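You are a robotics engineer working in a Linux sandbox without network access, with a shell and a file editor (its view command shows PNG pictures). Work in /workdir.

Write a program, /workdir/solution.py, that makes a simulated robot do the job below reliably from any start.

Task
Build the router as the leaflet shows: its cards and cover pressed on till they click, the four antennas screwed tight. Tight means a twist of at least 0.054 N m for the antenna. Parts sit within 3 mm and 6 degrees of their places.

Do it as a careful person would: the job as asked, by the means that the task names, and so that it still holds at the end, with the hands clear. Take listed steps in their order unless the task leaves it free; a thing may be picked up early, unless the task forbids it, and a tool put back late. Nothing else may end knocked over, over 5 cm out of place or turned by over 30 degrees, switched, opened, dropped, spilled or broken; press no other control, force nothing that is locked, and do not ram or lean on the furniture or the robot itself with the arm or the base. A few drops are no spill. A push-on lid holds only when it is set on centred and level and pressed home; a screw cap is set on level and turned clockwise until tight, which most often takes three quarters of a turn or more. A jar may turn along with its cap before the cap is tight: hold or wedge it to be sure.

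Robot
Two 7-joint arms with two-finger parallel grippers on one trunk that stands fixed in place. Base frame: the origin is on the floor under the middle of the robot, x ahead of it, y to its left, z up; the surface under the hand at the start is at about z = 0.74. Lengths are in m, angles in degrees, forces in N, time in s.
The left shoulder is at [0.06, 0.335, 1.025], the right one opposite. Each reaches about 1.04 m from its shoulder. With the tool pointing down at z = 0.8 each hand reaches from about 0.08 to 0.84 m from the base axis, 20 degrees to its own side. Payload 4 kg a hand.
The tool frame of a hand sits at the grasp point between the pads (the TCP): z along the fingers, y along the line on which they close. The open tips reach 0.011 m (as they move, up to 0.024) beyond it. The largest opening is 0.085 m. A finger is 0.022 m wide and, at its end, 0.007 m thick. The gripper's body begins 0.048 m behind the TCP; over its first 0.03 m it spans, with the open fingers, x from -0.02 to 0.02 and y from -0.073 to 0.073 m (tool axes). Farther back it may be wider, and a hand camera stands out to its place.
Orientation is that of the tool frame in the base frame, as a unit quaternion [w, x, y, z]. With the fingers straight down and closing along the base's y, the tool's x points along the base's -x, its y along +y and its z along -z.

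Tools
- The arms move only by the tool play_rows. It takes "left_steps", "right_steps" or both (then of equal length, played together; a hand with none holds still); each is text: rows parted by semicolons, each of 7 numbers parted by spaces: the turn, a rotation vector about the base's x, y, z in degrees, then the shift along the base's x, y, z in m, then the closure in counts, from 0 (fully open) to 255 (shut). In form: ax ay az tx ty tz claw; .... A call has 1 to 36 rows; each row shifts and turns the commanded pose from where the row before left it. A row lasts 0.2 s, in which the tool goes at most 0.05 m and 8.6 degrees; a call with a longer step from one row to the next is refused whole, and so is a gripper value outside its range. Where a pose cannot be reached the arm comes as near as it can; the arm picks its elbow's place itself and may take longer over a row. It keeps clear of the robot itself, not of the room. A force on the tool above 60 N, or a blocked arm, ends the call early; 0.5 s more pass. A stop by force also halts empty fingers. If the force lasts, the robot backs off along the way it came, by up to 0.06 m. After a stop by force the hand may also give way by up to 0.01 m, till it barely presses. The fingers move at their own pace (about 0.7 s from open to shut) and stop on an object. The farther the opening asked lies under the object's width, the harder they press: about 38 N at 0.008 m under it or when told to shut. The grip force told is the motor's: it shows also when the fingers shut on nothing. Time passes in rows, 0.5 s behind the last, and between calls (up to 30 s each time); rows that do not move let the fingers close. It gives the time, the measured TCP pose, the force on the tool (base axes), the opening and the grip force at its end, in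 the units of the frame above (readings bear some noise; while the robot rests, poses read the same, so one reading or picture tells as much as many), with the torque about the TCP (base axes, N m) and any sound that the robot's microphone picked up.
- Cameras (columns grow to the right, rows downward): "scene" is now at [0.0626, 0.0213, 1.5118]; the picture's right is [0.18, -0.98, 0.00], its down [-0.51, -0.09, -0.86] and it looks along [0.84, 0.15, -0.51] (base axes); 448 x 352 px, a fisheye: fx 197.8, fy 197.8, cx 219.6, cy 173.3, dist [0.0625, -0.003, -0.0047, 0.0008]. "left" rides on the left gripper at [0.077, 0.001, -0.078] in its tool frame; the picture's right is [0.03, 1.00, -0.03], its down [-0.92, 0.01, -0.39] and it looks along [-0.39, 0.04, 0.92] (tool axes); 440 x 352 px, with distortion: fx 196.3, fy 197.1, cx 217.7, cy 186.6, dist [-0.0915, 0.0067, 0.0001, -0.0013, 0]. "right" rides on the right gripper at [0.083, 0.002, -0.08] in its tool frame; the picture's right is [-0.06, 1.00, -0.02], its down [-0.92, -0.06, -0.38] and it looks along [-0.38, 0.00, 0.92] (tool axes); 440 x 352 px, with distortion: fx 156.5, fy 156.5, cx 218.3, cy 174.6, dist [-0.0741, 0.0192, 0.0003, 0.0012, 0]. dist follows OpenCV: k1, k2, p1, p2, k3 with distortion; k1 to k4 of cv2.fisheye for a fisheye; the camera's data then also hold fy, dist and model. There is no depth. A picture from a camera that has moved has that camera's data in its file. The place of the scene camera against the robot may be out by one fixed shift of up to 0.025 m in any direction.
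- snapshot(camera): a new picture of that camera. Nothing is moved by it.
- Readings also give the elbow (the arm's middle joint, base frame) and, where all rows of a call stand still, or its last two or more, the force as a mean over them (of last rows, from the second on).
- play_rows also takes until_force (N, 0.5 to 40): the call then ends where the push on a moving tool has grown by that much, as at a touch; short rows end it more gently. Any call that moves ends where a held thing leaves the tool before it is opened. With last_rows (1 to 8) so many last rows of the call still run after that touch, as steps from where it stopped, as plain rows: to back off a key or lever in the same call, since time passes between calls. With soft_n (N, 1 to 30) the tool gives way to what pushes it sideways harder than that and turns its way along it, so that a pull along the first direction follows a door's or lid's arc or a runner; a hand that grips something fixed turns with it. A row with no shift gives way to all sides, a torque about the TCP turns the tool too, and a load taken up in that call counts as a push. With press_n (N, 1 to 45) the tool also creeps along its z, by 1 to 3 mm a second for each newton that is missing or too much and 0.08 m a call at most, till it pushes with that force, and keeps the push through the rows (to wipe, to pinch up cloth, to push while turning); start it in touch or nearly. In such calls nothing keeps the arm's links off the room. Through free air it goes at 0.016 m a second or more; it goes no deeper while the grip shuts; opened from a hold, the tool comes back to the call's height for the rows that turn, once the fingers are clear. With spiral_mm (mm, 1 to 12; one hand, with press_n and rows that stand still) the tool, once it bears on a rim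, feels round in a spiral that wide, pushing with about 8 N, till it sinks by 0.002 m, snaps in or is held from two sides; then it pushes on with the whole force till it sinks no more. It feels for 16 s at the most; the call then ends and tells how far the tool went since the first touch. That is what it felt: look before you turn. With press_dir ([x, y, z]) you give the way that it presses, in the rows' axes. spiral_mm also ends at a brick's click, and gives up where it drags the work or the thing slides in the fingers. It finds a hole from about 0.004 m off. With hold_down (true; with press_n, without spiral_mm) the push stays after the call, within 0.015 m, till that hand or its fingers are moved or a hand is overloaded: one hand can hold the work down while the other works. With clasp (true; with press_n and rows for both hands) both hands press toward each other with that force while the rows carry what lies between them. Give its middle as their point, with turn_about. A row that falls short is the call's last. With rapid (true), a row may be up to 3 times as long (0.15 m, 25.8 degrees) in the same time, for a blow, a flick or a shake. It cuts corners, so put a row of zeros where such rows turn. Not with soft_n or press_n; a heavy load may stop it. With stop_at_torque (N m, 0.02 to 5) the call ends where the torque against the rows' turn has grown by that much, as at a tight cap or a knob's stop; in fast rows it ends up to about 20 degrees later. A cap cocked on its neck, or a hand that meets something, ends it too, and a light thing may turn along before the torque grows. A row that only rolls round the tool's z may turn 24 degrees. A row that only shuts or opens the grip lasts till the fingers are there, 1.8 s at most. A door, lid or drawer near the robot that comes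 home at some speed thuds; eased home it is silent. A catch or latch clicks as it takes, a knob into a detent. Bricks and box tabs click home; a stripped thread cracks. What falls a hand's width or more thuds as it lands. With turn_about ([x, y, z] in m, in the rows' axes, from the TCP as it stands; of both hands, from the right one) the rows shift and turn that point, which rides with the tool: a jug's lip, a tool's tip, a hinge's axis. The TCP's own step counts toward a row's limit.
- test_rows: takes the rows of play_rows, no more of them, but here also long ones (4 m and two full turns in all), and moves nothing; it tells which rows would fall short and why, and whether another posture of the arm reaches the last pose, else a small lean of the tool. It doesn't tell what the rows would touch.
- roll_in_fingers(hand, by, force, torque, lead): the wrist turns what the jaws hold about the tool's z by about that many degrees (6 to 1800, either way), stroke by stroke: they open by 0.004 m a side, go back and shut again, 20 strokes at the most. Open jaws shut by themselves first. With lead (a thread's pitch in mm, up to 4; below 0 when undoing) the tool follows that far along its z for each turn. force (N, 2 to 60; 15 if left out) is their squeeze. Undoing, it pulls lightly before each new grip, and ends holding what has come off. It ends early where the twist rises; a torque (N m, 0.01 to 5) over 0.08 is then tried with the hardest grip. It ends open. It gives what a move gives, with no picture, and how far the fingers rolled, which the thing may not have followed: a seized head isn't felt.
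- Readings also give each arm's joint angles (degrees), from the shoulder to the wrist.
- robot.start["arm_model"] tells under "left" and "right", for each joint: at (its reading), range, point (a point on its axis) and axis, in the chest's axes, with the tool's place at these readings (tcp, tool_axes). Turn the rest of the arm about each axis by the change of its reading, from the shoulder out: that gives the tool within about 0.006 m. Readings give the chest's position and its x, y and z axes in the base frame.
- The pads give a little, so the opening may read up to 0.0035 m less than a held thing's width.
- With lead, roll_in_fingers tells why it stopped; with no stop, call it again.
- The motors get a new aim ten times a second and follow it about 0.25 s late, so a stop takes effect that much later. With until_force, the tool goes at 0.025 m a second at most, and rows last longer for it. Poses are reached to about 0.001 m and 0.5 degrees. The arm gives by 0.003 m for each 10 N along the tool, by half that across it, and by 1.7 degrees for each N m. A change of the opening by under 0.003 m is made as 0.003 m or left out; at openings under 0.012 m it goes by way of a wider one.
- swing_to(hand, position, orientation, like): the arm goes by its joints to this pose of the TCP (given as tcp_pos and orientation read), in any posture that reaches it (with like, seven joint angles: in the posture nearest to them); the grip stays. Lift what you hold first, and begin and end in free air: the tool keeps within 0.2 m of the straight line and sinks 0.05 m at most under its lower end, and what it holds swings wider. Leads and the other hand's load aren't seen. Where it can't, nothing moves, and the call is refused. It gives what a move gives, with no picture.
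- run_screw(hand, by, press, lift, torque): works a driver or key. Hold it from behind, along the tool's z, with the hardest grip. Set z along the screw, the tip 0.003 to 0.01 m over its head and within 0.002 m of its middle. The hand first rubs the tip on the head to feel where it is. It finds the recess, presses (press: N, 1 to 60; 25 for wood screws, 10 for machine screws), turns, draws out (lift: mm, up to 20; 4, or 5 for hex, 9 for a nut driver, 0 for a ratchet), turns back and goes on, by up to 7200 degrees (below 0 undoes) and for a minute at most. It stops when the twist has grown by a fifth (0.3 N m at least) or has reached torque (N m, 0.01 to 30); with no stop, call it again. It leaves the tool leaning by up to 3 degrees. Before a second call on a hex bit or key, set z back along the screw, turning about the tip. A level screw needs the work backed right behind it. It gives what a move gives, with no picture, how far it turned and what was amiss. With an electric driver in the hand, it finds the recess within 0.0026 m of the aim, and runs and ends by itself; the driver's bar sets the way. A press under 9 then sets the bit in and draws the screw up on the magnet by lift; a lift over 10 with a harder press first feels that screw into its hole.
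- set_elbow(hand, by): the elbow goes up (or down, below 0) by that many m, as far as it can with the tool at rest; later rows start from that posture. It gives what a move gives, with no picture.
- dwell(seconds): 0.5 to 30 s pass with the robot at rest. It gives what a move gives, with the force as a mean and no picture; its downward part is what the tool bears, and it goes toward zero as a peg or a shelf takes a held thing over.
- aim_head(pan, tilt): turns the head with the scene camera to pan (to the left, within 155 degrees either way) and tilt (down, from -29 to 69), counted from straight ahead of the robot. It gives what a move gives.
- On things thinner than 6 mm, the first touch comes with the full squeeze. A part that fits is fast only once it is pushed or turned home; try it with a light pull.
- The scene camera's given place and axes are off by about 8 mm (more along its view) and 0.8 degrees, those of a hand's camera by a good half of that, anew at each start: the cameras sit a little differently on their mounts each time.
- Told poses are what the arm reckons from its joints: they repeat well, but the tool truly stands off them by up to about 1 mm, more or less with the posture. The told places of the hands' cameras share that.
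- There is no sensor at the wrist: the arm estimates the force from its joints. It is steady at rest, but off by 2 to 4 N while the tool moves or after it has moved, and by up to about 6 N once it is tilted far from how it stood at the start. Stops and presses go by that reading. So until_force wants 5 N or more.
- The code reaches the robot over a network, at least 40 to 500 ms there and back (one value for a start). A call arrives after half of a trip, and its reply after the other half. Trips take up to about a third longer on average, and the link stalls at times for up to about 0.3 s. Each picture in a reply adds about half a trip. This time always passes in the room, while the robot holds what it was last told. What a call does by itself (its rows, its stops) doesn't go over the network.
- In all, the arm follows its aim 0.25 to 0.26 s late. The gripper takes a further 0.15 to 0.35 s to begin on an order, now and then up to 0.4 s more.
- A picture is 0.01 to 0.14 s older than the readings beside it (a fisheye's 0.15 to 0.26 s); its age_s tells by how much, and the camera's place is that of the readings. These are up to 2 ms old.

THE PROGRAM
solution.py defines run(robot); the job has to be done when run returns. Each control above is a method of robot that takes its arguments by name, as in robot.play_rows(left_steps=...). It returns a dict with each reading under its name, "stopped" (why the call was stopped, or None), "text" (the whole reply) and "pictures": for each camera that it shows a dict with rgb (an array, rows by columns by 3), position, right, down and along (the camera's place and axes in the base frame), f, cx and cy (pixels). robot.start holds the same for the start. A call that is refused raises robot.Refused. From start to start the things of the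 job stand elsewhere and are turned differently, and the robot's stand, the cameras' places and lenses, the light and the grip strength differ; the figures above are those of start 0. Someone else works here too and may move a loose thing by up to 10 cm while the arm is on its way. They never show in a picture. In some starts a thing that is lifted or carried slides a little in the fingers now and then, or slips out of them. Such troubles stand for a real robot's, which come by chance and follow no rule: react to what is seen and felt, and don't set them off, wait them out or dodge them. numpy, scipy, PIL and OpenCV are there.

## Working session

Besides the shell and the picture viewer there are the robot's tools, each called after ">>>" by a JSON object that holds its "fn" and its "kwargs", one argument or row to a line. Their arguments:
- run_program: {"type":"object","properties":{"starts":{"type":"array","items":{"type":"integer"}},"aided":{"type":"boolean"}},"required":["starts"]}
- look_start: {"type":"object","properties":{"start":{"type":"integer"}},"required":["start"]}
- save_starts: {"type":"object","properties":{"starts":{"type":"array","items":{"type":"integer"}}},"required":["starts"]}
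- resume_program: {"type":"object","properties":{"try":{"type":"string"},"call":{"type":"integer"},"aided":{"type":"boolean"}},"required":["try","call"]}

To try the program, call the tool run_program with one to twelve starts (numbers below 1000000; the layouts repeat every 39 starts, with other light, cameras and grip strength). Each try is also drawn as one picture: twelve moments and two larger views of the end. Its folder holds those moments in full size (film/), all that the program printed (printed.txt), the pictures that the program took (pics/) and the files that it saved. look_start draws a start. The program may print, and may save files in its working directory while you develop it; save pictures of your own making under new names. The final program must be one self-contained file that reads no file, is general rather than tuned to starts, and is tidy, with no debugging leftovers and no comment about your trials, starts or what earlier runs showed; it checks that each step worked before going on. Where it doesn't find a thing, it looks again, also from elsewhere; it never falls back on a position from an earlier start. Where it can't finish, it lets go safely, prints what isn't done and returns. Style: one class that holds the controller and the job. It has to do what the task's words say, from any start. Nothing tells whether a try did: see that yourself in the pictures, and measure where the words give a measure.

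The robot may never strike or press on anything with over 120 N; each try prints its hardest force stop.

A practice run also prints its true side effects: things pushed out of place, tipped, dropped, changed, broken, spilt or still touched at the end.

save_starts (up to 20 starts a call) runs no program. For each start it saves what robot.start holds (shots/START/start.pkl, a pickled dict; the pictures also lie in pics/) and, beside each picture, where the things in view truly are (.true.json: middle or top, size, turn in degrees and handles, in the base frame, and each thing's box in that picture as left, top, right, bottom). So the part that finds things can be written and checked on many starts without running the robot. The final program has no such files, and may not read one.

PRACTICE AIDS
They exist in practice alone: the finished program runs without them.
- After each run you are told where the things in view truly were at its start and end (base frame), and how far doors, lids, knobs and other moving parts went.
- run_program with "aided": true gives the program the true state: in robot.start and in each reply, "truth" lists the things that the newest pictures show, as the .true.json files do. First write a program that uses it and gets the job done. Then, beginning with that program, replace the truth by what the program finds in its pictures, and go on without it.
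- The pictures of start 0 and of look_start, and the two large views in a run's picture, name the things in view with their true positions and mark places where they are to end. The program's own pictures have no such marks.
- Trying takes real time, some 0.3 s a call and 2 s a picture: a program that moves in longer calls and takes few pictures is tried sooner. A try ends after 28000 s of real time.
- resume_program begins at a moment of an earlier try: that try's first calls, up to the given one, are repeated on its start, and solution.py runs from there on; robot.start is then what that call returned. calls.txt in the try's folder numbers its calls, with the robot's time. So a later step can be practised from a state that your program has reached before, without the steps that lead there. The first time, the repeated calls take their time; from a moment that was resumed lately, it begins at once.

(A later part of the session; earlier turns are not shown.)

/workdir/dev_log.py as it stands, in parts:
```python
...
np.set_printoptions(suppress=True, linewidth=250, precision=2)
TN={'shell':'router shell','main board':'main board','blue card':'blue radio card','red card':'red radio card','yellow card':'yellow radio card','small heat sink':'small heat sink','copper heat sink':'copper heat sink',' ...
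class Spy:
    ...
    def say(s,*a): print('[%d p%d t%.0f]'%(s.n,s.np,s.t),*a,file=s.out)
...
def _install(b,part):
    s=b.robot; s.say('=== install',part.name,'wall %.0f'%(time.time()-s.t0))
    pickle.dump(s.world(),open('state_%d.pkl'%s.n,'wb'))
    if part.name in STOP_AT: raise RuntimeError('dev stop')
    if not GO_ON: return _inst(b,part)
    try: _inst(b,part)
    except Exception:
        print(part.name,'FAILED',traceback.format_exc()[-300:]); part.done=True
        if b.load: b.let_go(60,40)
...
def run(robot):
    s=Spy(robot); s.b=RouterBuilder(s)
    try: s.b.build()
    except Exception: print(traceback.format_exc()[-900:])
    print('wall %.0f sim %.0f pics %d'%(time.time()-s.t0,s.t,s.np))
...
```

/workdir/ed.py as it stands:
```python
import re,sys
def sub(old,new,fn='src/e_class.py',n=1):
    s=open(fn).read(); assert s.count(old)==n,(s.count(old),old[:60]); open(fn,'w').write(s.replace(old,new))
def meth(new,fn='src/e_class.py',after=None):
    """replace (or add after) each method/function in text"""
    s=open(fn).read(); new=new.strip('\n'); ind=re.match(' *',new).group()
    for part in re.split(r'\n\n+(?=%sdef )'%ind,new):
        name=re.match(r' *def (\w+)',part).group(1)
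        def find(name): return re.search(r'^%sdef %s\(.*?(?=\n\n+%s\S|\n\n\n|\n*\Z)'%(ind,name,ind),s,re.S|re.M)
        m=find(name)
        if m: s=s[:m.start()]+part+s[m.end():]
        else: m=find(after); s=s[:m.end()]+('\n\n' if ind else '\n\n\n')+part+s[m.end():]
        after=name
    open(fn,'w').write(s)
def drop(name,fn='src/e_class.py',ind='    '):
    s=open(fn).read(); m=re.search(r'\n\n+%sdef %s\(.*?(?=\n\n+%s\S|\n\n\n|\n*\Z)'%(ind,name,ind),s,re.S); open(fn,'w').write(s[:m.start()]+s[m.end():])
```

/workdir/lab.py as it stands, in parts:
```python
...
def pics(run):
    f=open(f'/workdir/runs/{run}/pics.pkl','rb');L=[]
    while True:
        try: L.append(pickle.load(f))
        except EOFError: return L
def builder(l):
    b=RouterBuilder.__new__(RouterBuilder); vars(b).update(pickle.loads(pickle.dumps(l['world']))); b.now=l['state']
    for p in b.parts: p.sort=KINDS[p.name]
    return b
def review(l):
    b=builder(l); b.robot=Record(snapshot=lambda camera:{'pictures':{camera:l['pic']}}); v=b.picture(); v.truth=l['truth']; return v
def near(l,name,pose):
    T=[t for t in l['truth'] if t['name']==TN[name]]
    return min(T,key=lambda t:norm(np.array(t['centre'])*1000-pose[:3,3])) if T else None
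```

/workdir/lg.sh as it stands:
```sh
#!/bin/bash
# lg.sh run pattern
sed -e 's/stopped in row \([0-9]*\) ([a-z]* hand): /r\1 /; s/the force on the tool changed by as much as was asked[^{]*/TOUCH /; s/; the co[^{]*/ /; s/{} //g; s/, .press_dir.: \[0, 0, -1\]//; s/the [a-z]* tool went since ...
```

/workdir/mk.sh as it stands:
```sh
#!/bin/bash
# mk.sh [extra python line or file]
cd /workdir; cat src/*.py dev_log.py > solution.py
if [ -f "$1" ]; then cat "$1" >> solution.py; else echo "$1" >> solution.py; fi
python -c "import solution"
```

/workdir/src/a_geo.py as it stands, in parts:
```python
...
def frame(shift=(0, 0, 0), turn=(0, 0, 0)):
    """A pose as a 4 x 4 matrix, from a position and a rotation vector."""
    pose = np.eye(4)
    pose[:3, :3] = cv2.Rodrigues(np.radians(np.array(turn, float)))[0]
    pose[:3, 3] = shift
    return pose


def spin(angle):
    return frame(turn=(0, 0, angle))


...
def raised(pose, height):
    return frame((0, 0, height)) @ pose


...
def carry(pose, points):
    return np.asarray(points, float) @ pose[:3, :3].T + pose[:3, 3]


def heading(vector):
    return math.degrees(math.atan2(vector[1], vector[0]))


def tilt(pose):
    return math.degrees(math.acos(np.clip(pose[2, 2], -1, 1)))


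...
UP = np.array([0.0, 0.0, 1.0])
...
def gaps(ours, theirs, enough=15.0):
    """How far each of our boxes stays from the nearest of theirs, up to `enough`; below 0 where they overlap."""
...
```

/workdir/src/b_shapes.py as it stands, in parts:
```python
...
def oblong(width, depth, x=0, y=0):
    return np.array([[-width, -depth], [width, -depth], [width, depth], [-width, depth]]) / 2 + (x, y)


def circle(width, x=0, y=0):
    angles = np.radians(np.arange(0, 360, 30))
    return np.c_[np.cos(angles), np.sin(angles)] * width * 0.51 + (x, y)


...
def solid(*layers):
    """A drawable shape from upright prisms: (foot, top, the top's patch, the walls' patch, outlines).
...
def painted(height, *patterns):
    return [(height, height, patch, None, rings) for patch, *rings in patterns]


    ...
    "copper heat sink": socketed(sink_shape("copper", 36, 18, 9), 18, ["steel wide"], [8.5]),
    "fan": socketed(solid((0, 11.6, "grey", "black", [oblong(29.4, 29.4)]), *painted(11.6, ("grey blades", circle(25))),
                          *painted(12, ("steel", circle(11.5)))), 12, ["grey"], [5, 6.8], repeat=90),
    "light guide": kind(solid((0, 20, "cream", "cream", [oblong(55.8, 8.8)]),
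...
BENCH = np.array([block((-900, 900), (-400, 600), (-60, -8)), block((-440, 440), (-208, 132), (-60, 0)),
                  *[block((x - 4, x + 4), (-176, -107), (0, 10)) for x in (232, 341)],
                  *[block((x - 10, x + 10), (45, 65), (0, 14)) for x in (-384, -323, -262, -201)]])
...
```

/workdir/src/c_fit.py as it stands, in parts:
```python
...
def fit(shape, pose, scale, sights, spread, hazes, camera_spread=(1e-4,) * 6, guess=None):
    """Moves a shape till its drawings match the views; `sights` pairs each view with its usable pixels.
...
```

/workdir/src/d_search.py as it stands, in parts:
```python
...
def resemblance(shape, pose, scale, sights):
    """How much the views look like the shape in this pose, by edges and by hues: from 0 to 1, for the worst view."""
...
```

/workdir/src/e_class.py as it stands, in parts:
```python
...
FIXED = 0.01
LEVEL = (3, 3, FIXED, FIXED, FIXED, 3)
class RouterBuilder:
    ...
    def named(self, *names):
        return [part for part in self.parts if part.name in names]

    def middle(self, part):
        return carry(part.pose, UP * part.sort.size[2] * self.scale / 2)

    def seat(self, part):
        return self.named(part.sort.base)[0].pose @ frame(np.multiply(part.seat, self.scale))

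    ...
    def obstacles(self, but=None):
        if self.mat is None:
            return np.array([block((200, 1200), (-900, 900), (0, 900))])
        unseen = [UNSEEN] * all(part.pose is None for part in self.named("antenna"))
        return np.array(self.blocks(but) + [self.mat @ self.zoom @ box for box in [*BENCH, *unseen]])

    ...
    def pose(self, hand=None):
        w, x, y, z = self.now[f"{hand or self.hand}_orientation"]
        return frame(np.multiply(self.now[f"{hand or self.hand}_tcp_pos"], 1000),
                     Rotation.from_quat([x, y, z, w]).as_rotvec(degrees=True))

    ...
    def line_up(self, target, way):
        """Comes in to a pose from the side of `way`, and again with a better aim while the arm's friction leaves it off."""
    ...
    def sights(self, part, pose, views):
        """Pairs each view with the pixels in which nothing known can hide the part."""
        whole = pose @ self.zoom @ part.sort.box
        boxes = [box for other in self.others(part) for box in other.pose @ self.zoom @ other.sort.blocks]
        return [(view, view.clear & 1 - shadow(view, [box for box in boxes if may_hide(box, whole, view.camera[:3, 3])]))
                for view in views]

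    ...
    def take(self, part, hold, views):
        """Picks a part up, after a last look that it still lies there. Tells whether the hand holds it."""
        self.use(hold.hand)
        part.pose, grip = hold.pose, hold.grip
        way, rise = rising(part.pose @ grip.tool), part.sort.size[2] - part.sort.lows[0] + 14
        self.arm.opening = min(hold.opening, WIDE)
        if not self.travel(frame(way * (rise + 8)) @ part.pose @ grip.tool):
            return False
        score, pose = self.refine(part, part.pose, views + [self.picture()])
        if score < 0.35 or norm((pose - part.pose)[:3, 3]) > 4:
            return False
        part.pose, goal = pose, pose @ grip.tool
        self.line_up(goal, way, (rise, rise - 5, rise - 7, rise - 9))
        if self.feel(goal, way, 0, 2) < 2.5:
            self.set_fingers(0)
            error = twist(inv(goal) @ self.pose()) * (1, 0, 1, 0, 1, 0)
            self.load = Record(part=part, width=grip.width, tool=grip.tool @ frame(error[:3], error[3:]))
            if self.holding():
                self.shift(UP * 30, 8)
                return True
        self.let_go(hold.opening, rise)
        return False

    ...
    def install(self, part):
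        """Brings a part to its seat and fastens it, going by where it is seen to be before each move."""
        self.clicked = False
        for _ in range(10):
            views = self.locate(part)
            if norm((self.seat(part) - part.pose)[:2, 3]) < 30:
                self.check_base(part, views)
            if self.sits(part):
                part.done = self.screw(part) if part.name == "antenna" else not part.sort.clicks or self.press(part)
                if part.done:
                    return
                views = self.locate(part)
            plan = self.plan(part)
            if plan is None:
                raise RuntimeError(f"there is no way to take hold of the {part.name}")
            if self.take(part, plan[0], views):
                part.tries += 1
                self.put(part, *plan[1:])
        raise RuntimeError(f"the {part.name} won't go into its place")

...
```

```bash
cd /workdir && python - <<'E'
from ed import *
sub("        self.line_up(goal, way, (rise, rise - 5, rise - 7, rise - 9))\n","        self.line_up(frame(way * (rise - 8)) @ goal, way)\n")
sub("print(part.name,'FAILED',traceback.format_exc()[-300:]); part.done=True","s.say('FAILED',traceback.format_exc()[-500:]); print(part.name,'FAILED',traceback.format_exc()[-70:].strip()); part.done=True",'dev_log.py')
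sub("except Exception: print(traceback.format_exc()[-900:])","except Exception: s.say('CRASH',traceback.format_exc()); print(traceback.format_exc()[-150:])",'dev_log.py')
E
cat > chk.py <<'E'
# static check: argument counts of calls, unknown names and attributes, unused things
import ast,builtins,glob,inspect
src=''.join(open(f).read() for f in sorted(glob.glob('src/*.py'))); G={}; exec(src,G); T=ast.parse(src); C=G['RouterBuilder']
stored={n.attr for n in ast.walk(T) if isinstance(n,ast.Attribute) and isinstance(n.ctx,ast.Store)}
for n in ast.walk(T):
    if isinstance(n,ast.Attribute) and isinstance(n.value,ast.Name) and n.value.id=='self' and not hasattr(C,n.attr) and n.attr not in stored: print('unknown self.',n.attr,n.lineno)
    if isinstance(n,ast.Call) and not any(isinstance(a,ast.Starred) for a in n.args):
        f=None;k=0
        if isinstance(n.func,ast.Name): f=G.get(n.func.id)
        elif isinstance(n.func,ast.Attribute) and isinstance(n.func.value,ast.Name) and n.func.value.id=='self': f=getattr(C,n.func.attr,None);k=not isinstance(C.__dict__.get(n.func.attr),staticmethod)
        if inspect.isfunction(f):
            try: inspect.signature(f).bind(*[0]*(len(n.args)+k),**{w.arg:0 for w in n.keywords if w.arg})
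            except TypeError as e: print('call',ast.unparse(n.func),n.lineno,e)
for f in [n for top in T.body for n in ([top] if isinstance(top,ast.FunctionDef) else top.body if isinstance(top,ast.ClassDef) else []) if isinstance(n,ast.FunctionDef)]:
    loc={n.id for n in ast.walk(f) if isinstance(n,ast.Name) and isinstance(n.ctx,ast.Store)}|{n.arg for n in ast.walk(f) if isinstance(n,ast.arg)}|{n.name for n in ast.walk(f) if isinstance(n,(ast.FunctionDef,ast.ExceptHandler)) and n is not f and n.name}
    use={n.id for n in ast.walk(f) if isinstance(n,ast.Name) and isinstance(n.ctx,ast.Load)}
    for x in use-loc-set(G)-set(dir(builtins)): print('undefined',x,f.name)
    for x in loc-use-{'_','self'}: print('unused local',x,f.name)
use={n.id for n in ast.walk(T) if isinstance(n,ast.Name) and isinstance(n.ctx,ast.Load)}|{n.attr for n in ast.walk(T) if isinstance(n,ast.Attribute) and isinstance(n.ctx,ast.Load)}
un=[x for x in [*G,*vars(C),*stored] if x not in use and not x.startswith('__') and x!='run']
if un: print('unused',un)
E
sed -i 's/^python -c "import solution"/python -c "import solution"; python chk.py/' mk.sh; ./mk.sh "GO_ON=True"
for s in 0 1 3 5 8 14; do echo == $s; ./lg.sh runs/014_start$s/moves.txt '.' | sed -n '/=== install main/,$p' | grep -E "refine .* [23] \[" | awk '/ 3 \[/{print}' | sed 's/\[[^]]*\] refine //; s/ 3 \[[^]]*\] err//; s/ heat sink//; s/ card//; s/yaw/y/; s/tilt 0.0\/0//' | tr '\n' '|' ; echo; done
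```

```text
unused ['OTHER_FACES']
== 0
main board 0.78 [-0.7 -0.4 -0.2] y 0.2 tilt 3.7/4|blue 0.88 [-0.3 -0.4 -0.5] y 0.3 |red 0.95 [-0.2 -0. -0.9] y 0.2 |yellow 0.87 [-0.2 0. -0.5] y 0.3 |small 0.57 [-0.4 0.1 -0.7] y 0.2 |small 0.53 [-0.3 -0.8 -0.7] y -0.3 |copper 0.76 [-0.4 -0.2 -0.3] y 0.0 |light guide 0.74 [1.7 -0.4 -0.1] y 0.2 tilt 11.0/0|battery 0.84 [0.2 0.1 -0.2] y -0.3 |fan 0.61 [0.2 -0.6 -1.1] y 0.2 |cover 0.76 [1. -0. -0.2] y 0.2 |antenna 0.84 [0.7 -0.6 -0.7] y 3.0 |antenna 0.89 [1.1 -0.9 -0.7] y -6.0 |antenna 0.84 [0.7 -0.1 -0.7] y 2.0 |antenna 0.84 [1. -0.6 -0.7] y -6.0 |
== 1
main board 0.74 [-0.7 0.2 -1.7] y 0.1 tilt 12.8/12|blue 0.91 [-0.5 -0.1 -0.9] y -0.1 |red 0.81 [-0.7 -0.8 -0.9] y 0.1 |yellow 0.83 [-0.1 -0.3 -0.9] y -0.6 |small 0.76 [0.4 -0.4 -1. ] y -0.3 |small 0.46 [0.3 -0.3 -1. ] y -0.8 |copper 0.73 [0.2 -0.2 -0.5] y -0.3 |light guide 0.90 [0.2 -1.1 -0.5] y -0.4 |battery 0.74 [0.5 -0.4 -1. ] y -0.5 |fan 0.68 [0.1 -0.5 -0.4] y 0.9 |cover 0.80 [-0.2 0.3 -1. ] y -0.5 |antenna 0.88 [-0.6 -0.7 0.2] y -2.0 |antenna 0.87 [-0.8 -0.2 0.2] y -1.0 |antenna 0.90 [-0.6 -0. 0.2] y 2.0 |antenna 0.87 [-0.1 -0.7 0.2] y -7.0 |
== 3
main board 0.80 [0.4 0.5 -0.6] y 0.2 tilt 12.0/12|blue 0.92 [-0.7 0.3 -1.2] y -0.1 |red 0.73 [-0.6 -0.1 -1.2] y 0.5 |yellow 0.85 [-0.8 -0.2 0.6] y 0.3 tilt 15.7/16|small 0.69 [-0.2 0. -1.3] y 0.3 |small 0.47 [-0.6 0.5 -1.3] y -0.5 |copper 0.82 [0.1 0.4 -0.8] y -0.4 |light guide 0.81 [0.1 0.8 -0.8] y -0.1 |battery 0.83 [-0.3 0.4 -0.4] y 0.5 tilt 17.8/17|fan 0.61 [-0.2 0.5 -0.7] y 0.3 |cover 0.70 [-0.3 1.2 -0.5] y 0.2 |antenna 0.81 [-0.9 0.9 -0.7] y -2.0 |antenna 0.93 [0.4 0.6 -0.7] y -2.0 |antenna 0.83 [0.4 0.3 -0.7] y -2.0 |antenna 0.88 [0.6 0.4 -0.7] y 4.0 |
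== 5
main board 0.76 [1.3 -0.1 -2. ] y -0.1 tilt 4.6/4|blue 0.90 [0.6 -0.7 -0.8] y 0.0 |red 0.87 [0.8 -0.5 -0.8] y -0.0 |yellow 0.91 [1.2 -0.3 -0.8] y -0.2 |small 0.64 [1.6 -0.2 -1. ] y 0.4 |small 0.00 [-15. -63. -1.] y 6.7 |small 0.67 [0.9 -0. -1. ] y 0.5 |copper 0.86 [0.4 0.1 -0.5] y 0.0 |light guide 0.85 [0.5 -0.1 -0.6] y -0.5 |battery 0.85 [0.6 -0.8 -1.1] y -0.5 |fan 0.65 [0.5 0.3 -0.4] y 0.3 |cover 0.63 [1. 1.4 -0.4] y -0.2 |antenna 0.76 [0.8 -0.4 -0.1] y -6.0 |antenna 0.84 [1. -0.3 -0.1] y -2.0 |antenna 0.82 [0.8 -0.4 -0.1] y -4.0 |antenna 0.80 [1.8 0.1 -0.1] y -6.0 |
== 8
main board 0.82 [-0.5 1.9 -0.8] y 0.2 |blue 0.91 [-0.7 1.6 -0.8] y 0.3 |red 0.90 [-1.4 1.4 -1.2] y -0.4 |yellow 0.87 [-0.7 0.8 -1.2] y -0.7 |small 0.59 [-0.6 1.1 -0.9] y -0.1 |small 0.53 [-1. 0.7 -1.3] y 0.1 |copper 0.72 [-0.8 1.5 -0.9] y -0.5 |light guide 0.89 [-0.4 0.3 0.2] y -0.6 tilt 3.4/0|battery 0.89 [-0.6 2. -1.4] y -0.3 |fan 0.64 [-1.1 1.6 0.6] y 0.1 tilt 0.3/0|cover 0.74 [-1.3 1.6 -1.7] y -0.1 |antenna 0.79 [-0.7 -0.5 -0.7] y -4.0 |antenna 0.91 [-0.7 -0.1 -0.7] y 4.0 |antenna 0.86 [-0.5 -0.4 -0.7] y -6.0 |antenna 0.91 [-0.2 0.1 -0.7] y -1.0 |
== 14
main board 0.81 [1.2 -0.1 -0.3] y 0.2 tilt 0.2/0|blue 0.88 [0.4 -0.4 -0.6] y 0.6 tilt 12.7/12|red 0.89 [0.8 1. -0.3] y -0.4 |yellow 0.88 [1.4 0.3 1.3] y 0.2 tilt 1.3/0|small 0.64 [1.1 0.2 -0.4] y -0.3 |copper 0.80 [0.9 0.5 -1. ] y 0.3 |light guide 0.84 [0.9 0.3 -0.3] y -0.1 tilt 3.7/0|battery 0.84 [0.9 0.4 -0.5] y 0.2 |fan 0.60 [1.2 0.5 -0.8] y -0.2 |cover 0.68 [0.9 -0.1 -0.7] y 0.4 |antenna 0.80 [-0. -0.4 -0.5] y -3.0 |antenna 0.75 [0.7 -0.7 -0.5] y 3.0 |antenna 0.74 [0.6 -1.2 -0.5] y 5.0 |antenna 0.83 [-0.3 -0.3 -0.5] y 5.0 |
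```

```bash
cd /workdir && cat >> lab.py <<'E'
import re
def refines(run,nv=3):
    L=pics(run)
    for line in open(f'/workdir/runs/{run}/moves.txt'):
        m=re.match(r'\[\d+ p(\d+) t\d+\] refine ([a-z ]+) ([\d.]+) %d \[(.*?)\]'%nv,line)
        if m:
            n=int(m[1]); b=builder(L[n-1]); pos=np.array(m[4].split(),float)
            ps=[p for p in b.named(m[2]) if p.pose is not None]
            if ps: yield n,b,min(ps,key=lambda p:norm(p.pose[:3,3]-pos)),[review(l) for l in L[n-nv:n]],L[n-1]
E
cat > t13.py <<'E'
from lab import *
for s in (0,1,3,5,8,14):
    for n,b,p,V,l in refines(f'014_start{s}'):
        if p.name in('antenna','cover'): continue
        t=near(l,p.name,p.pose)
        if not t: continue
        out=[]
        for W in (V[:2],V):
            S=b.sights(p,p.pose,W); sh=p.sort.shape
            f=fit(sh,p.pose,b.scale,S,[8,8,6,12,12,8],(2.2,1.1,.5)); lo=f.pose
            fl=b.mat[2,3]-np.array([0,8*b.scale]); lv=frame((*lo[:2,3],fl[np.abs(fl-lo[2,3]).argmin()]))@spin(heading(lo[:,0]))
            lv=fit(sh,lv,b.scale,S,LEVEL,(1.1,.5)).pose
            out+=[tilt(lo),lo[2,3]-lv[2,3],resemblance(sh,lo,b.scale,S)-resemblance(sh,lv,b.scale,S)]
        if t['tilt'] or max(out[0],out[3])>2.5 or max(abs(out[1]),abs(out[4]))>1.1: print(s,p.name[:8].ljust(8),t['tilt'],np.array(out))
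E
python t13.py
```

```text
0 main boa 4 [3.44 5.84 0.14 3.74 6.03 0.26]
0 light gu 0 [17.86  1.51  0.69 10.97  0.86 -0.01]
0 fan      0 [0.73 1.52 0.01 0.6  1.13 0.01]
1 main boa 12 [13.34  1.61  0.25 12.75  1.97  0.18]
1 small he 0 [ 2.54  0.56  0.    1.06  0.11 -0.  ]
1 light gu 0 [ 2.73  0.36 -0.    2.71  0.09 -0.  ]
1 fan      0 [0.99 1.38 0.01 0.83 1.11 0.01]
3 main boa 12 [11.74  3.27  0.16 12.05  3.39  0.48]
3 yellow c 16 [15.41 -2.31  0.09 15.73 -2.1   0.1 ]
3 light gu 0 [4.39 1.01 0.03 0.73 0.95 0.03]
3 battery  17 [17.64 -0.73  0.4  17.75 -0.65  0.34]
3 fan      0 [ 1.79  1.4   0.02  1.32  1.29 -0.01]
5 main boa 4 [4.71 2.17 0.1  4.56 2.55 0.1 ]
8 small he 0 [ 3.99  0.43 -0.02  5.39 -1.12 -0.04]
8 small he 0 [1.09 0.59 0.03 0.44 1.1  0.04]
8 light gu 0 [2.92 1.19 0.01 3.39 1.11 0.02]
8 fan      0 [0.43 1.68 0.01 0.27 1.35 0.01]
14 main boa 0 [0.66 6.31 0.15 0.21 6.62 0.38]
14 blue car 12 [13.22 -1.64  0.18 12.68 -2.23  0.2 ]
14 red card 0 [1.21 0.99 0.01 0.47 1.12 0.03]
14 yellow c 0 [2.41 1.48 0.   1.32 1.58 0.09]
14 small he 0 [ 3.23  4.42 -0.16  1.14  1.09  0.05]
14 light gu 0 [3.48 0.38 0.01 3.68 0.71 0.01]
14 fan      0 [ 1.77  1.32  0.01  0.26  1.26 -0.  ]
```

```bash
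cd /workdir && python - <<'E'
from ed import *
meth('''
    def resting(self, part, pose):
        """The level pose, on the table, on the mat or in its seat, that a part seen in about this pose would have."""
        top = carry(pose, UP * min(part.sort.size[2], 30) * self.scale)
        on_mat = np.abs(carry(inv(self.mat @ self.zoom @ BENCH[1]), top)[:2]).max() < 1
        floor = self.seat(part)[2, 3] if self.near_seat(part, top, 6) else self.mat[2, 3] - 8 * self.scale * (not on_mat)
        return frame((*top[:2], floor)) @ spin(heading(pose[:, 0]))

    def refine(self, part, guess, views):
        """The pose near a guess that matches the views best, after how much they resemble the part there.

        A part is taken to lie level unless the views speak clearly against it or something is in the way.
        """
        shape, sights = part.sort.shape, self.sights(part, guess, views)
        hazes = (1.1, 0.5) if part.name == "cover" else (2.2, 1.1, 0.5)
        spread = (8, 8, 6, 12, 12, 8) if part.name != "antenna" else (6, 6, 6, 3, 3, FIXED)
        loose = fit(shape, guess, self.scale, sights, spread, hazes).pose
        found = [(resemblance(shape, loose, self.scale, sights), loose, 0)]
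        for seed in (loose, guess) if tilt(guess) < 45 else ():
            level = fit(shape, self.resting(part, seed), self.scale, sights, np.minimum(LEVEL, spread), hazes[-2:]).pose
            agrees = tilt(loose) < 3 and norm((loose - level)[:3, 3]) < 1.5
            free = not self.near_seat(part, level[:3, 3], 6) and \\
                gaps(raised(level, 2) @ self.zoom @ part.sort.blocks, self.obstacles(part)).min() > -1
            found.append((resemblance(shape, level, self.scale, sights), level, 0.1 * (agrees or free)))
            if agrees and found[-1][0] > 0.6:
                break
        return max(found, key=lambda item: item[0] + item[2])[:2]
''',after='sights')
meth('''
    def near_seat(self, part, point, within):
        return bool(part.seat) and norm(self.seat(part)[:2, 3] - point[:2]) < within
''',after='seat')
sub("if norm((self.seat(part) - part.pose)[:2, 3]) < 30:","if self.near_seat(part, self.middle(part), 30):")
sub('''solid((0, 11.6, "grey", "black", [oblong(29.4, 29.4)]), *painted(11.6, ("grey blades", circle(25))),
                          *painted(12, ("steel", circle(11.5))))''','''solid((0, 12.1, "grey", "black", [oblong(29.4, 29.4)]), *painted(12.1, ("grey blades", circle(25))),
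                          *painted(12.6, ("steel", circle(11.5))))''','src/b_shapes.py')
E
cat > t13.py <<'E'
from lab import *
Z={}
for s in (0,1,3,5,8,14):
    for n,b,p,V,l in refines(f'014_start{s}'):
        t=near(l,p.name,p.pose)
        if not t: continue
        sc,P=b.refine(p,p.pose,V[:2]); e=carry(P,UP*p.sort.size[2]*b.scale/2)-np.array(t['centre'])*1000
        if t['tilt'] or tilt(P)>0.1 or sc<.55 or norm(e)>2.5: print(s,p.name[:8].ljust(8),t['tilt'],'%.2f %.1f'%(sc,tilt(P)),e)
        else:
            f=fit(p.sort.shape,P,b.scale,b.sights(p,P,V[:2]),[8,8,6,12,12,8],(1.1,.5)).pose; Z.setdefault(p.name,[]).append(f[2,3]-P[2,3])
for k,z in Z.items(): print(k,np.array(z))
E
python t13.py
```

```text
0 main boa 4 0.84 3.4 [-0.59 -0.29 -0.38]
0 small he 0 0.54 0.0 [-0.21 -0.63 -0.67]
1 main boa 12 0.83 13.3 [-0.45  0.3  -2.06]
3 main boa 12 0.81 11.7 [ 0.43  0.64 -0.68]
3 yellow c 16 0.82 15.4 [-1.67  0.27  0.35]
3 battery  17 0.90 17.6 [-0.33  0.58 -0.51]
5 main boa 4 0.80 4.7 [ 1.52 -0.08 -2.34]
5 small he 0 0.72 0.0 [-15.05 -63.14  -0.96]
8 cover    0 0.73 0.0 [-1.31  1.63 -1.67]
14 main boa 0 0.84 0.7 [ 1.39 -0.03 -0.62]
14 blue car 12 0.96 13.2 [ 0.29 -0.85 -0.04]
blue card [0.42 0.36 0.35 0.12 0.2 ]
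red card [-0.03 -0.55  0.24  0.05  1.02  0.84]
yellow card [-0.14 -0.7   0.34  0.55  1.53]
small heat sink [ 0.23  0.64  0.33  0.4   0.63  0.28 -0.09  1.05  0.65  0.94]
copper heat sink [-0.04 -0.31  0.51  0.3   0.86  0.58]
light guide [0.23 0.25 1.04 0.34 0.93 0.55]
battery [0.11 0.53 0.14 0.25 0.9 ]
fan [ 0.87  0.83  0.96 -0.06  1.11  0.73]
cover [0.5  0.3  0.98 0.7  0.44]
antenna [-0.16  0.01  1.77 -0.09  0.58 -0.11  0.15  0.58 -0.14  0.91  2.72  0.64  0.11 -0.04  3.58  3.67 -0.28 -0.18  0.17  0.6   0.09  0.79  0.18 -0.16]
main board [0.68]
```

```bash
cd /workdir && ./mk.sh "GO_ON=True"; rm -rf runs/013*
```

```text
unused ['OTHER_FACES']
```

>>> {"fn": "run_program", "kwargs": {
  "starts": [0,1,3,5,8,14],
  "aided": true
}}

```text
start 0: the program ran to its end; ended at 1464 s after 775 calls; force stops 0; side effects: none; picture: runs/015_start0/film.png
truly, at the start (base frame, m): main board middle [0.517, -0.246, 0.76], turned -96.0 degrees; copper heat sink middle [0.763, -0.149, 0.755], turned 64.0 degrees; small heat sink middle [0.669, -0.172, 0.754], turned -71.0 degrees; small heat sink middle [0.619, -0.167, 0.754], turned -113.0 degrees; cooling fan middle [0.624, -0.293, 0.753], turned 164.0 degrees; backup battery middle [0.569, -0.395, 0.748], turned -179.0 degrees; light guide middle [0.819, -0.201, 0.749], turned -74.0 degrees; blue radio card middle [0.784, -0.302, 0.751], turned 2.0 degrees; red radio card middle [0.806, -0.372, 0.744], turned -63.0 degrees; yellow radio card middle [0.714, -0.321, 0.751], turned 145.0 degrees; router cover middle [0.602, 0.322, 0.761], turned -95.0 degrees; antenna middle [0.759, 0.402, 0.812], turned -69.0 degrees; antenna middle [0.759, 0.273, 0.812], turned -144.0 degrees; antenna middle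 [0.75, 0.23, 0.812], turned -93.0 degrees; teal router board middle [0.653, 0.05, 0.75], turned -93.0 degrees; router shell middle [0.69, 0.049, 0.759], turned -93.0 degrees
truly, at the end (base frame, m): router cover middle [0.68, 0.048, 0.778], turned 87.0 degrees; antenna middle [0.759, 0.13, 0.83], turned 150.0 degrees; antenna middle [0.756, 0.073, 0.83], turned -5.0 degrees; antenna middle [0.753, 0.016, 0.83], turned 155.0 degrees; antenna middle [0.75, -0.042, 0.829], turned 11.0 degrees
copper heat sink FAILED refused"])
Refused: row 1 steps farther than a row can; nothing moved
The router is built.
wall 2038 sim 1464 pics 144

start 1: the program ran to its end; ended at 1462 s after 754 calls; force stops 0; side effects: none; picture: runs/015_start1/film.png
truly, at the start (base frame, m): main board middle [0.42, -0.16, 0.767], turned -91.0 degrees; copper heat sink middle [0.632, -0.158, 0.765], turned 168.0 degrees; small heat sink middle [0.546, -0.275, 0.764], turned 12.0 degrees; small heat sink middle [0.484, -0.334, 0.764], turned 128.0 degrees; cooling fan middle [0.729, -0.296, 0.762], turned -4.0 degrees; backup battery middle [0.63, -0.315, 0.766], turned -132.0 degrees; light guide middle [0.711, -0.206, 0.766], turned 56.0 degrees; blue radio card middle [0.553, -0.166, 0.761], turned -131.0 degrees; red radio card middle [0.422, -0.321, 0.761], turned 125.0 degrees; yellow radio card middle [0.575, -0.338, 0.761], turned -99.0 degrees; router cover middle [0.49, 0.328, 0.772], turned -90.0 degrees; antenna middle [0.635, 0.414, 0.825], turned -68.0 degrees; antenna middle [0.626, 0.356, 0.825], turned -47.0 degrees; antenna middle [0.636, 0.289, 0.825], turned 46.0 degrees; antenna middle [0.656, 0.243, 0.825], turned -88.0 degrees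; router shell middle [0.608, 0.044, 0.769], turned -88.0 degrees
truly, at the end (base frame, m): router cover middle [0.597, 0.043, 0.789], turned -88.0 degrees; antenna middle [0.673, 0.138, 0.844], turned 61.0 degrees; antenna middle [0.675, 0.076, 0.845], turned 141.0 degrees; antenna middle [0.677, 0.015, 0.845], turned -27.0 degrees; antenna middle [0.679, -0.046, 0.845], turned 76.0 degrees
light guide FAILED name}")
RuntimeError: there is no way to take hold of the light guide
The router is built.
wall 2144 sim 1462 pics 150

start 3: the program ran to its end; ended at 1475 s after 767 calls; force stops 0; side effects: none; picture: runs/015_start3/film.png
truly, at the start (base frame, m): main board middle [0.43, -0.366, 0.76], turned 92.0 degrees; copper heat sink middle [0.625, -0.321, 0.758], turned -165.0 degrees; small heat sink middle [0.724, -0.426, 0.757], turned -61.0 degrees; small heat sink middle [0.55, -0.418, 0.757], turned -171.0 degrees; cooling fan middle [0.594, -0.365, 0.755], turned 145.0 degrees; backup battery middle [0.752, -0.353, 0.757], turned 17.0 degrees; light guide middle [0.736, -0.298, 0.759], turned 70.0 degrees; blue radio card middle [0.587, -0.283, 0.754], turned -60.0 degrees; red radio card middle [0.41, -0.131, 0.754], turned -52.0 degrees; yellow radio card middle [0.393, -0.071, 0.75], turned 15.0 degrees; router cover middle [0.49, 0.269, 0.764], turned -90.0 degrees; antenna middle [0.667, 0.355, 0.817], turned 176.0 degrees; antenna middle [0.623, 0.299, 0.817], turned 62.0 degrees; antenna middle [0.643, 0.275, 0.817], turned -163.0 degrees; antenna middle [0.652, 0.187, 0.817], turned -88.0 degrees; teal router board middle [0.568, -0.008, 0.752], turned -88.0 degrees
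truly, at the end (base frame, m): blue radio card middle [0.587, -0.283, 0.754], turned -60.0 degrees; router cover middle [0.595, -0.007, 0.782], turned -88.0 degrees; antenna middle [0.669, 0.085, 0.835], turned -133.0 degrees; antenna middle [0.671, 0.026, 0.836], turned 43.0 degrees; antenna middle [0.673, -0.034, 0.835], turned -7.0 degrees; antenna middle [0.676, -0.094, 0.836], turned 163.0 degrees
blue card FAILED into its place")
RuntimeError: the blue card won't go into its place
light guide FAILED } can't be made out")
RuntimeError: the light guide can't be made out
The router is built.
wall 2137 sim 1475 pics 175

start 5: the program ran to its end; ended at 1450 s after 780 calls; force stops 0; side effects: none; picture: runs/015_start5/film.png
truly, at the start (base frame, m): main board middle [0.416, -0.317, 0.768], turned 87.0 degrees; copper heat sink middle [0.61, -0.104, 0.765], turned -53.0 degrees; small heat sink middle [0.501, -0.342, 0.764], turned -146.0 degrees; small heat sink middle [0.679, -0.119, 0.764], turned 79.0 degrees; cooling fan middle [0.638, -0.258, 0.762], turned 21.0 degrees; backup battery middle [0.697, -0.304, 0.766], turned 86.0 degrees; light guide middle [0.677, -0.169, 0.766], turned 81.0 degrees; blue radio card middle [0.607, -0.186, 0.761], turned 66.0 degrees; red radio card middle [0.701, -0.199, 0.761], turned 88.0 degrees; yellow radio card middle [0.55, -0.316, 0.761], turned 160.0 degrees; router cover middle [0.43, 0.322, 0.771], turned -86.0 degrees; antenna middle [0.563, 0.439, 0.822], turned -54.0 degrees; antenna middle [0.579, 0.399, 0.822], turned -26.0 degrees; antenna middle [0.569, 0.29, 0.822], turned -103.0 degrees; antenna middle [0.593, 0.254, 0.822], turned -84.0 degrees; teal router board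 middle [0.524, 0.059, 0.76], turned -84.0 degrees
truly, at the end (base frame, m): router cover middle [0.551, 0.061, 0.788], turned -84.0 degrees; antenna middle [0.617, 0.156, 0.842], turned 97.0 degrees; antenna middle [0.623, 0.098, 0.841], turned 104.0 degrees; antenna middle [0.629, 0.04, 0.841], turned 14.0 degrees; antenna middle [0.635, -0.017, 0.841], turned -120.0 degrees
The router is built.
wall 2158 sim 1450 pics 155

start 8: the program ran to its end; ended at 1723 s after 841 calls; force stops 0; side effects: none; picture: runs/015_start8/film.png
truly, at the start (base frame, m): main board middle [0.566, -0.426, 0.764], turned 153.0 degrees; copper heat sink middle [0.714, -0.179, 0.765], turned 25.0 degrees; small heat sink middle [0.785, -0.302, 0.764], turned -160.0 degrees; small heat sink middle [0.851, -0.229, 0.756], turned -92.0 degrees; cooling fan middle [0.646, -0.367, 0.762], turned 171.0 degrees; backup battery middle [0.723, -0.266, 0.766], turned -64.0 degrees; light guide middle [0.558, -0.268, 0.766], turned 69.0 degrees; blue radio card middle [0.894, -0.278, 0.753], turned 163.0 degrees; red radio card middle [0.552, -0.211, 0.761], turned 16.0 degrees; yellow radio card middle [0.665, -0.3, 0.761], turned -18.0 degrees; router cover middle [0.549, 0.26, 0.772], turned -88.0 degrees; antenna middle [0.707, 0.346, 0.823], turned -29.0 degrees; antenna middle [0.687, 0.281, 0.823], turned -129.0 degrees; antenna middle [0.682, 0.254, 0.823], turned -169.0 degrees; antenna middle [0.711, 0.185, 0.823], turned -86.0 degrees; teal router board middle [0.634, -0.01, 0.76], turned -86.0 degrees
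truly, at the end (base frame, m): router cover middle [0.661, -0.008, 0.789], turned -86.0 degrees; antenna middle [0.73, 0.085, 0.841], turned 105.0 degrees; antenna middle [0.734, 0.027, 0.841], turned -5.0 degrees; antenna middle [0.738, -0.032, 0.841], turned -83.0 degrees; antenna middle [0.743, -0.091, 0.841], turned 60.0 degrees
The router is built.
wall 2498 sim 1723 pics 161

start 14: the program ran to its end; ended at 1246 s after 672 calls; force stops 0; side effects: none; picture: runs/015_start14/film.png
truly, at the start (base frame, m): main board middle [0.573, -0.175, 0.769], turned 79.0 degrees; copper heat sink middle [0.744, -0.066, 0.764], turned 47.0 degrees; small heat sink middle [0.769, -0.211, 0.762], turned -145.0 degrees; small heat sink middle [0.875, -0.28, 0.755], turned -39.0 degrees; cooling fan middle [0.716, -0.269, 0.761], turned -89.0 degrees; backup battery middle [0.777, -0.266, 0.764], turned 92.0 degrees; light guide middle [0.688, -0.228, 0.765], turned -21.0 degrees; blue radio card middle [0.504, 0.047, 0.757], turned -60.0 degrees; red radio card middle [0.684, -0.068, 0.759], turned 27.0 degrees; yellow radio card middle [0.746, -0.166, 0.759], turned 65.0 degrees; router cover middle [0.594, 0.382, 0.77], turned -89.0 degrees; antenna middle [0.731, 0.385, 0.822], turned -168.0 degrees; antenna middle [0.755, 0.304, 0.822], turned -87.0 degrees; teal router board middle [0.675, 0.111, 0.758], turned -87.0 degrees; router shell middle [0.713, 0.113, 0.768], turned -87.0 degrees
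truly, at the end (base frame, m): router cover middle [0.703, 0.112, 0.787], turned 93.0 degrees; antenna middle [0.774, 0.204, 0.841], turned -52.0 degrees; antenna middle [0.777, 0.145, 0.841], turned 60.0 degrees; antenna middle [0.781, 0.086, 0.84], turned -97.0 degrees; antenna middle [0.784, 0.028, 0.841], turned 117.0 degrees
small heat sink FAILED }")
RuntimeError: there is no way to take hold of the small heat sink
The router is built.
wall 1864 sim 1246 pics 115
```

```bash
cd /workdir && cat > ant.py <<'E'
import re,sys
for r in sys.argv[1:]:
    print(r[-8:]); out=''
    for l in open(r+'/moves.txt'):
        if 'strokes' in l: out=l.split('] ')[1].strip()+': '
        if 'stop_at_torque' in l:
            m=re.search(r'stopped in row (\d+)',l); M=re.search(r'M \[(.*?)\]',l)[1].split(',')[2]; g=l.split()[-1]
            out+=('S%s'%m[1] if m else '.')+'(%d) '%round(float(M)*100)
        if '] screw' in l: print('  ',out,'grip',g)
E
python ant.py runs/015_start{0,1,8}; grep stop_at_torque runs/015_start1/moves.txt | grep stopped | head -2 | cut -c1-250; ./lg.sh runs/015_start1/moves.txt | sed -n '/=== install cover/,$p' | grep -v stop_at | head -42 | cut -c1-170
```

```text
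5_start0
   strokes right 14 20: .(-5) .(-4) .(-1) .(-5) S3(7) .(16) S6(9) .(6) .(9) S2(-3) S6(7) .(12)  grip 17.7
   strokes left 16 30: S9(11) S4(15) .(7) S5(3) .(5) S4(-5) .(17) .(20) .(-1) S2(-4) S2(6)  grip 17.5
   strokes left 14 20: .(3) .(4) .(-6) S3(-3) S2(-8) S6(-8) .(-2) S2(13) .(-9) S5(18) .(8) .(-14)  grip 17.9
   strokes left 16 20: .(-24) S5(-9) .(-1) .(6) S3(-5) .(18) S4(9) .(5) S2(-16) S3(-8) .(11)  grip 17.8
5_start1
   strokes right 26 0: S3(-4) S3(2) .(4) S7(14) S6(-1) .(10) S2(6)  grip 20.4
   strokes left 20 10: S2(-5) .(-4) S11(-16) S18(-2) .(-4) S2(-7) S3(8) S7(4) .(-3)  grip 19.0
   strokes left 26 0: .(-5) S2(7) S3(-8) S6(-6) S3(-8) S25(-4) S5(3)  grip 19.9
   strokes left 26 0: S4(2) .(1) .(-4) .(-2) S4(-9) S7(5) .(-1)  grip 21.9
5_start8
   strokes right 18 20: .(6) S7(-5) S13(6) .(-6) .(-7) .(1) S15(3) S13(-8) S4(-5) S2(-11)  grip 19.0
   strokes right 16 20: S15(1) S13(-10) .(-10) .(-1) .(-3) S6(-14) .(-9) S10(-1) S14(-7) S6(-10) S2(-11)  grip 19.6
   strokes left 14 20: S3(10) .(1) .(-11) .(3) .(-10) .(-8) .(8) .(5) .(0) S6(-21) .(-4) .(-5)  grip 18.9
   strokes left 18 20: .(-9) .(0) .(-7) .(1) .(-9) .(-8) S17(11) S2(-7) S3(-2) S2(7)  grip 18.8
[541 p132 t1011]     play_ r {'stop_at_torque': 0.1} stopped in row 3 (right hand): the torque grew by the amount asked; the commanded pose is  {} F [1.0, -1.2, 0.6] M [0.16, 0.3, -0.04] [678.8 -45.9 915.9] w 0.0119 18.0
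[545 p132 t1016]     play_ r {'stop_at_torque': 0.1} stopped in row 3 (right hand): the torque grew by the amount asked; the commanded pose is  {} F [0.9, -1.3, -0.5] M [0.16, 0.15, 0.02] [678.6 -45.8 916.8] w 0.0119 19.4
[476 p120 t876] === install cover wall 1315
[480 p122 t882] refine cover 0.83 2 [490. 328. 756.] err [-0.1 0.3 -1. ] yaw -0.3 tilt 0.0/0
[480 p122 t882] sits cover False [-288.73 -98.66 -18.26] 0.0 -1.9
[480 p122 t882] plan cover left cost 1.6 w 20 open 37 lean 0 -> left cost 1.4 w 20 open 37 lean 0 True
[482 p122 t889] swing r F [0.7, 0.1, -0.2] [400.3 -419.9 1049.6] w 0.0847 0.0
[484 p123 t892] refine cover 0.82 3 [490. 328. 756.] err [-0.3 0.3 -1. ] yaw -0.5 tilt 0.0/0
[488 p123 t900] line_up [0.3 0.33 0.04 -0.25 0.07 0.11]
[489 p123 t902] play_ l {until_force: 6} F [0.6, 0.1, 2.1] [490. 328.7 799.6] w 0.0368 0.0
[489 p123 t902] feel [0.3 0.43 -0.76 -0.25 0.07 0.03]
[491 p123 t905] take cover True 21.5 [-10. 34. -15. 107. 13. 41. 78.]
[493 p124 t909] check_load [-0.34 0.27 -0. -0. 0. 0.18] None pre err [0.3 1.1 -0.6] yaw -0.2 tilt 0.6/1 post err [0. 1.4 -0.6] yaw -0.4 tilt 0.6/1
[493 p124 t909] check_base [-1.25 -0.74 -0.21] err [-0.3 -0.1 -2. ] yaw -0.7 tilt 0.2/0
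[497 p124 t917] line_up [-0.01 -0.13 -1.19 0.13 -0.01 -0.22]
[498 p124 t920] play_ l {until_force: 6} r11 TOUCH F [0.5, -1.4, 1.8] [595.7 43.8 818.7] w 0.0215 44.2
[498 p124 t920] feel [-0.31 0.37 1.38 -0.12 -0.1 -0.06]
[504 p126 t926] refine cover 0.75 2 [596. 43. 775.] err [-0.4 -0. -0.7] yaw -0.8 tilt 0.4/0
[504 p126 t926] check_base [0.36 -0.3 -0.02] err [-0.6 -0.5 -2. ] yaw -0.7 tilt 0.2/0
[504 p126 t926] sits cover True [0.12 0.31 1.64] 0.4 -0.1
[506 p126 t932] play_ l {until_force: 6} r10 TOUCH F [0.2, 0.4, 1.1] [596.5 42.1 829.7] w 0.0 34.1
[506 p126 t932] feel [0.93 -0.79 0.04 -0.08 0.14 0.32]
[507 p126 t934] play_ l {press_n: 26} {heard: snap} F [-7.7, 4.0, 25.5] [596.2 42.2 828.4] w 0.0 34.0
[508 p126 t935] press cover True
[508 p126 t935] === install antenna wall 1389
[512 p128 t941] refine antenna 0.89 2 [655. 242. 756.] err [-0.5 -1.1 0.1] yaw -2.0 tilt 0.0/0
[512 p128 t941] sits antenna False [-289.68 -14.65 -20.17] 0.0 -1.3
[512 p128 t941] plan antenna left cost 0.9 w 12 open 28 lean 10 -> left cost 0.9 w 12 open 28 lean 10 True
[514 p129 t943] refine antenna 0.88 3 [656. 242. 756.] err [-0.4 -0.6 0.1] yaw -2.0 tilt 0.0/0
[518 p129 t951] line_up [-0.79 -0.16 0.15 0.04 0.16 0.24]
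[519 p129 t954] play_ l {until_force: 6} F [0.5, 0.5, 1.0] [653.3 243. 896.2] w 0.0287 0.0
[519 p129 t954] feel [-0.19 0.04 -0.35 0.03 0.05 0.24]
[521 p129 t957] take antenna True 11.9 [3. 38. -9. 75. 5. 57. 3.]
[523 p130 t960] check_load [0.04 -0.15 0.01 0. 0. -0.02] None pre err [-0.5 -0.1 -0.8] yaw -2.1 tilt 0.2/0 post err [-0.4 -0. -0.8] yaw -2.0 tilt 0.2/0
[523 p130 t960] check_base [-0.7 2.07 -0.1 ] err [1.5 0.2 -2. ] yaw -0.8 tilt 0.2/0
[525 p130 t964] line_up [0.18 -0.04 -0.26 -0.32 0.25 -0.28]
[526 p130 t966] play_ l {until_force: 6} r8 TOUCH F [-0.7, -0.1, 2.7] [676.9 -46.1 922.2] w 0.0119 43.9
[527 p130 t968] play_ l {until_force: 6} r7 TOUCH F [-0.5, -0.1, 2.8] [676.9 -46.1 922.2] w 0.0119 44.0
[527 p130 t968] feel [-0.12 -0.24 5.91 -0.32 0.25 -0.28]
[528 p130 t985] play_ l {press_n: 8, spiral_mm: 3} {went: [0.0018, 0.0011, -0.0049]} F [-4.9, -2.3, 8.3] [678.6 -44.8 917.3] w 0.0119 43.8
[534 p132 t993] refine antenna 0.88 2 [678. -46. 777.] err [-1. -0.3 -0.5] yaw -4.7 tilt 0.2/0
[534 p132 t993] check_base [-0.68 -0.78 0.2 ] err [-0.3 0.9 -2. ] yaw -0.6 tilt 0.2/0
[534 p132 t993] sits antenna True [0.21 -0.07 1.49] 0.2 -0.2
[534 p132 t993] strokes right 26 0
```

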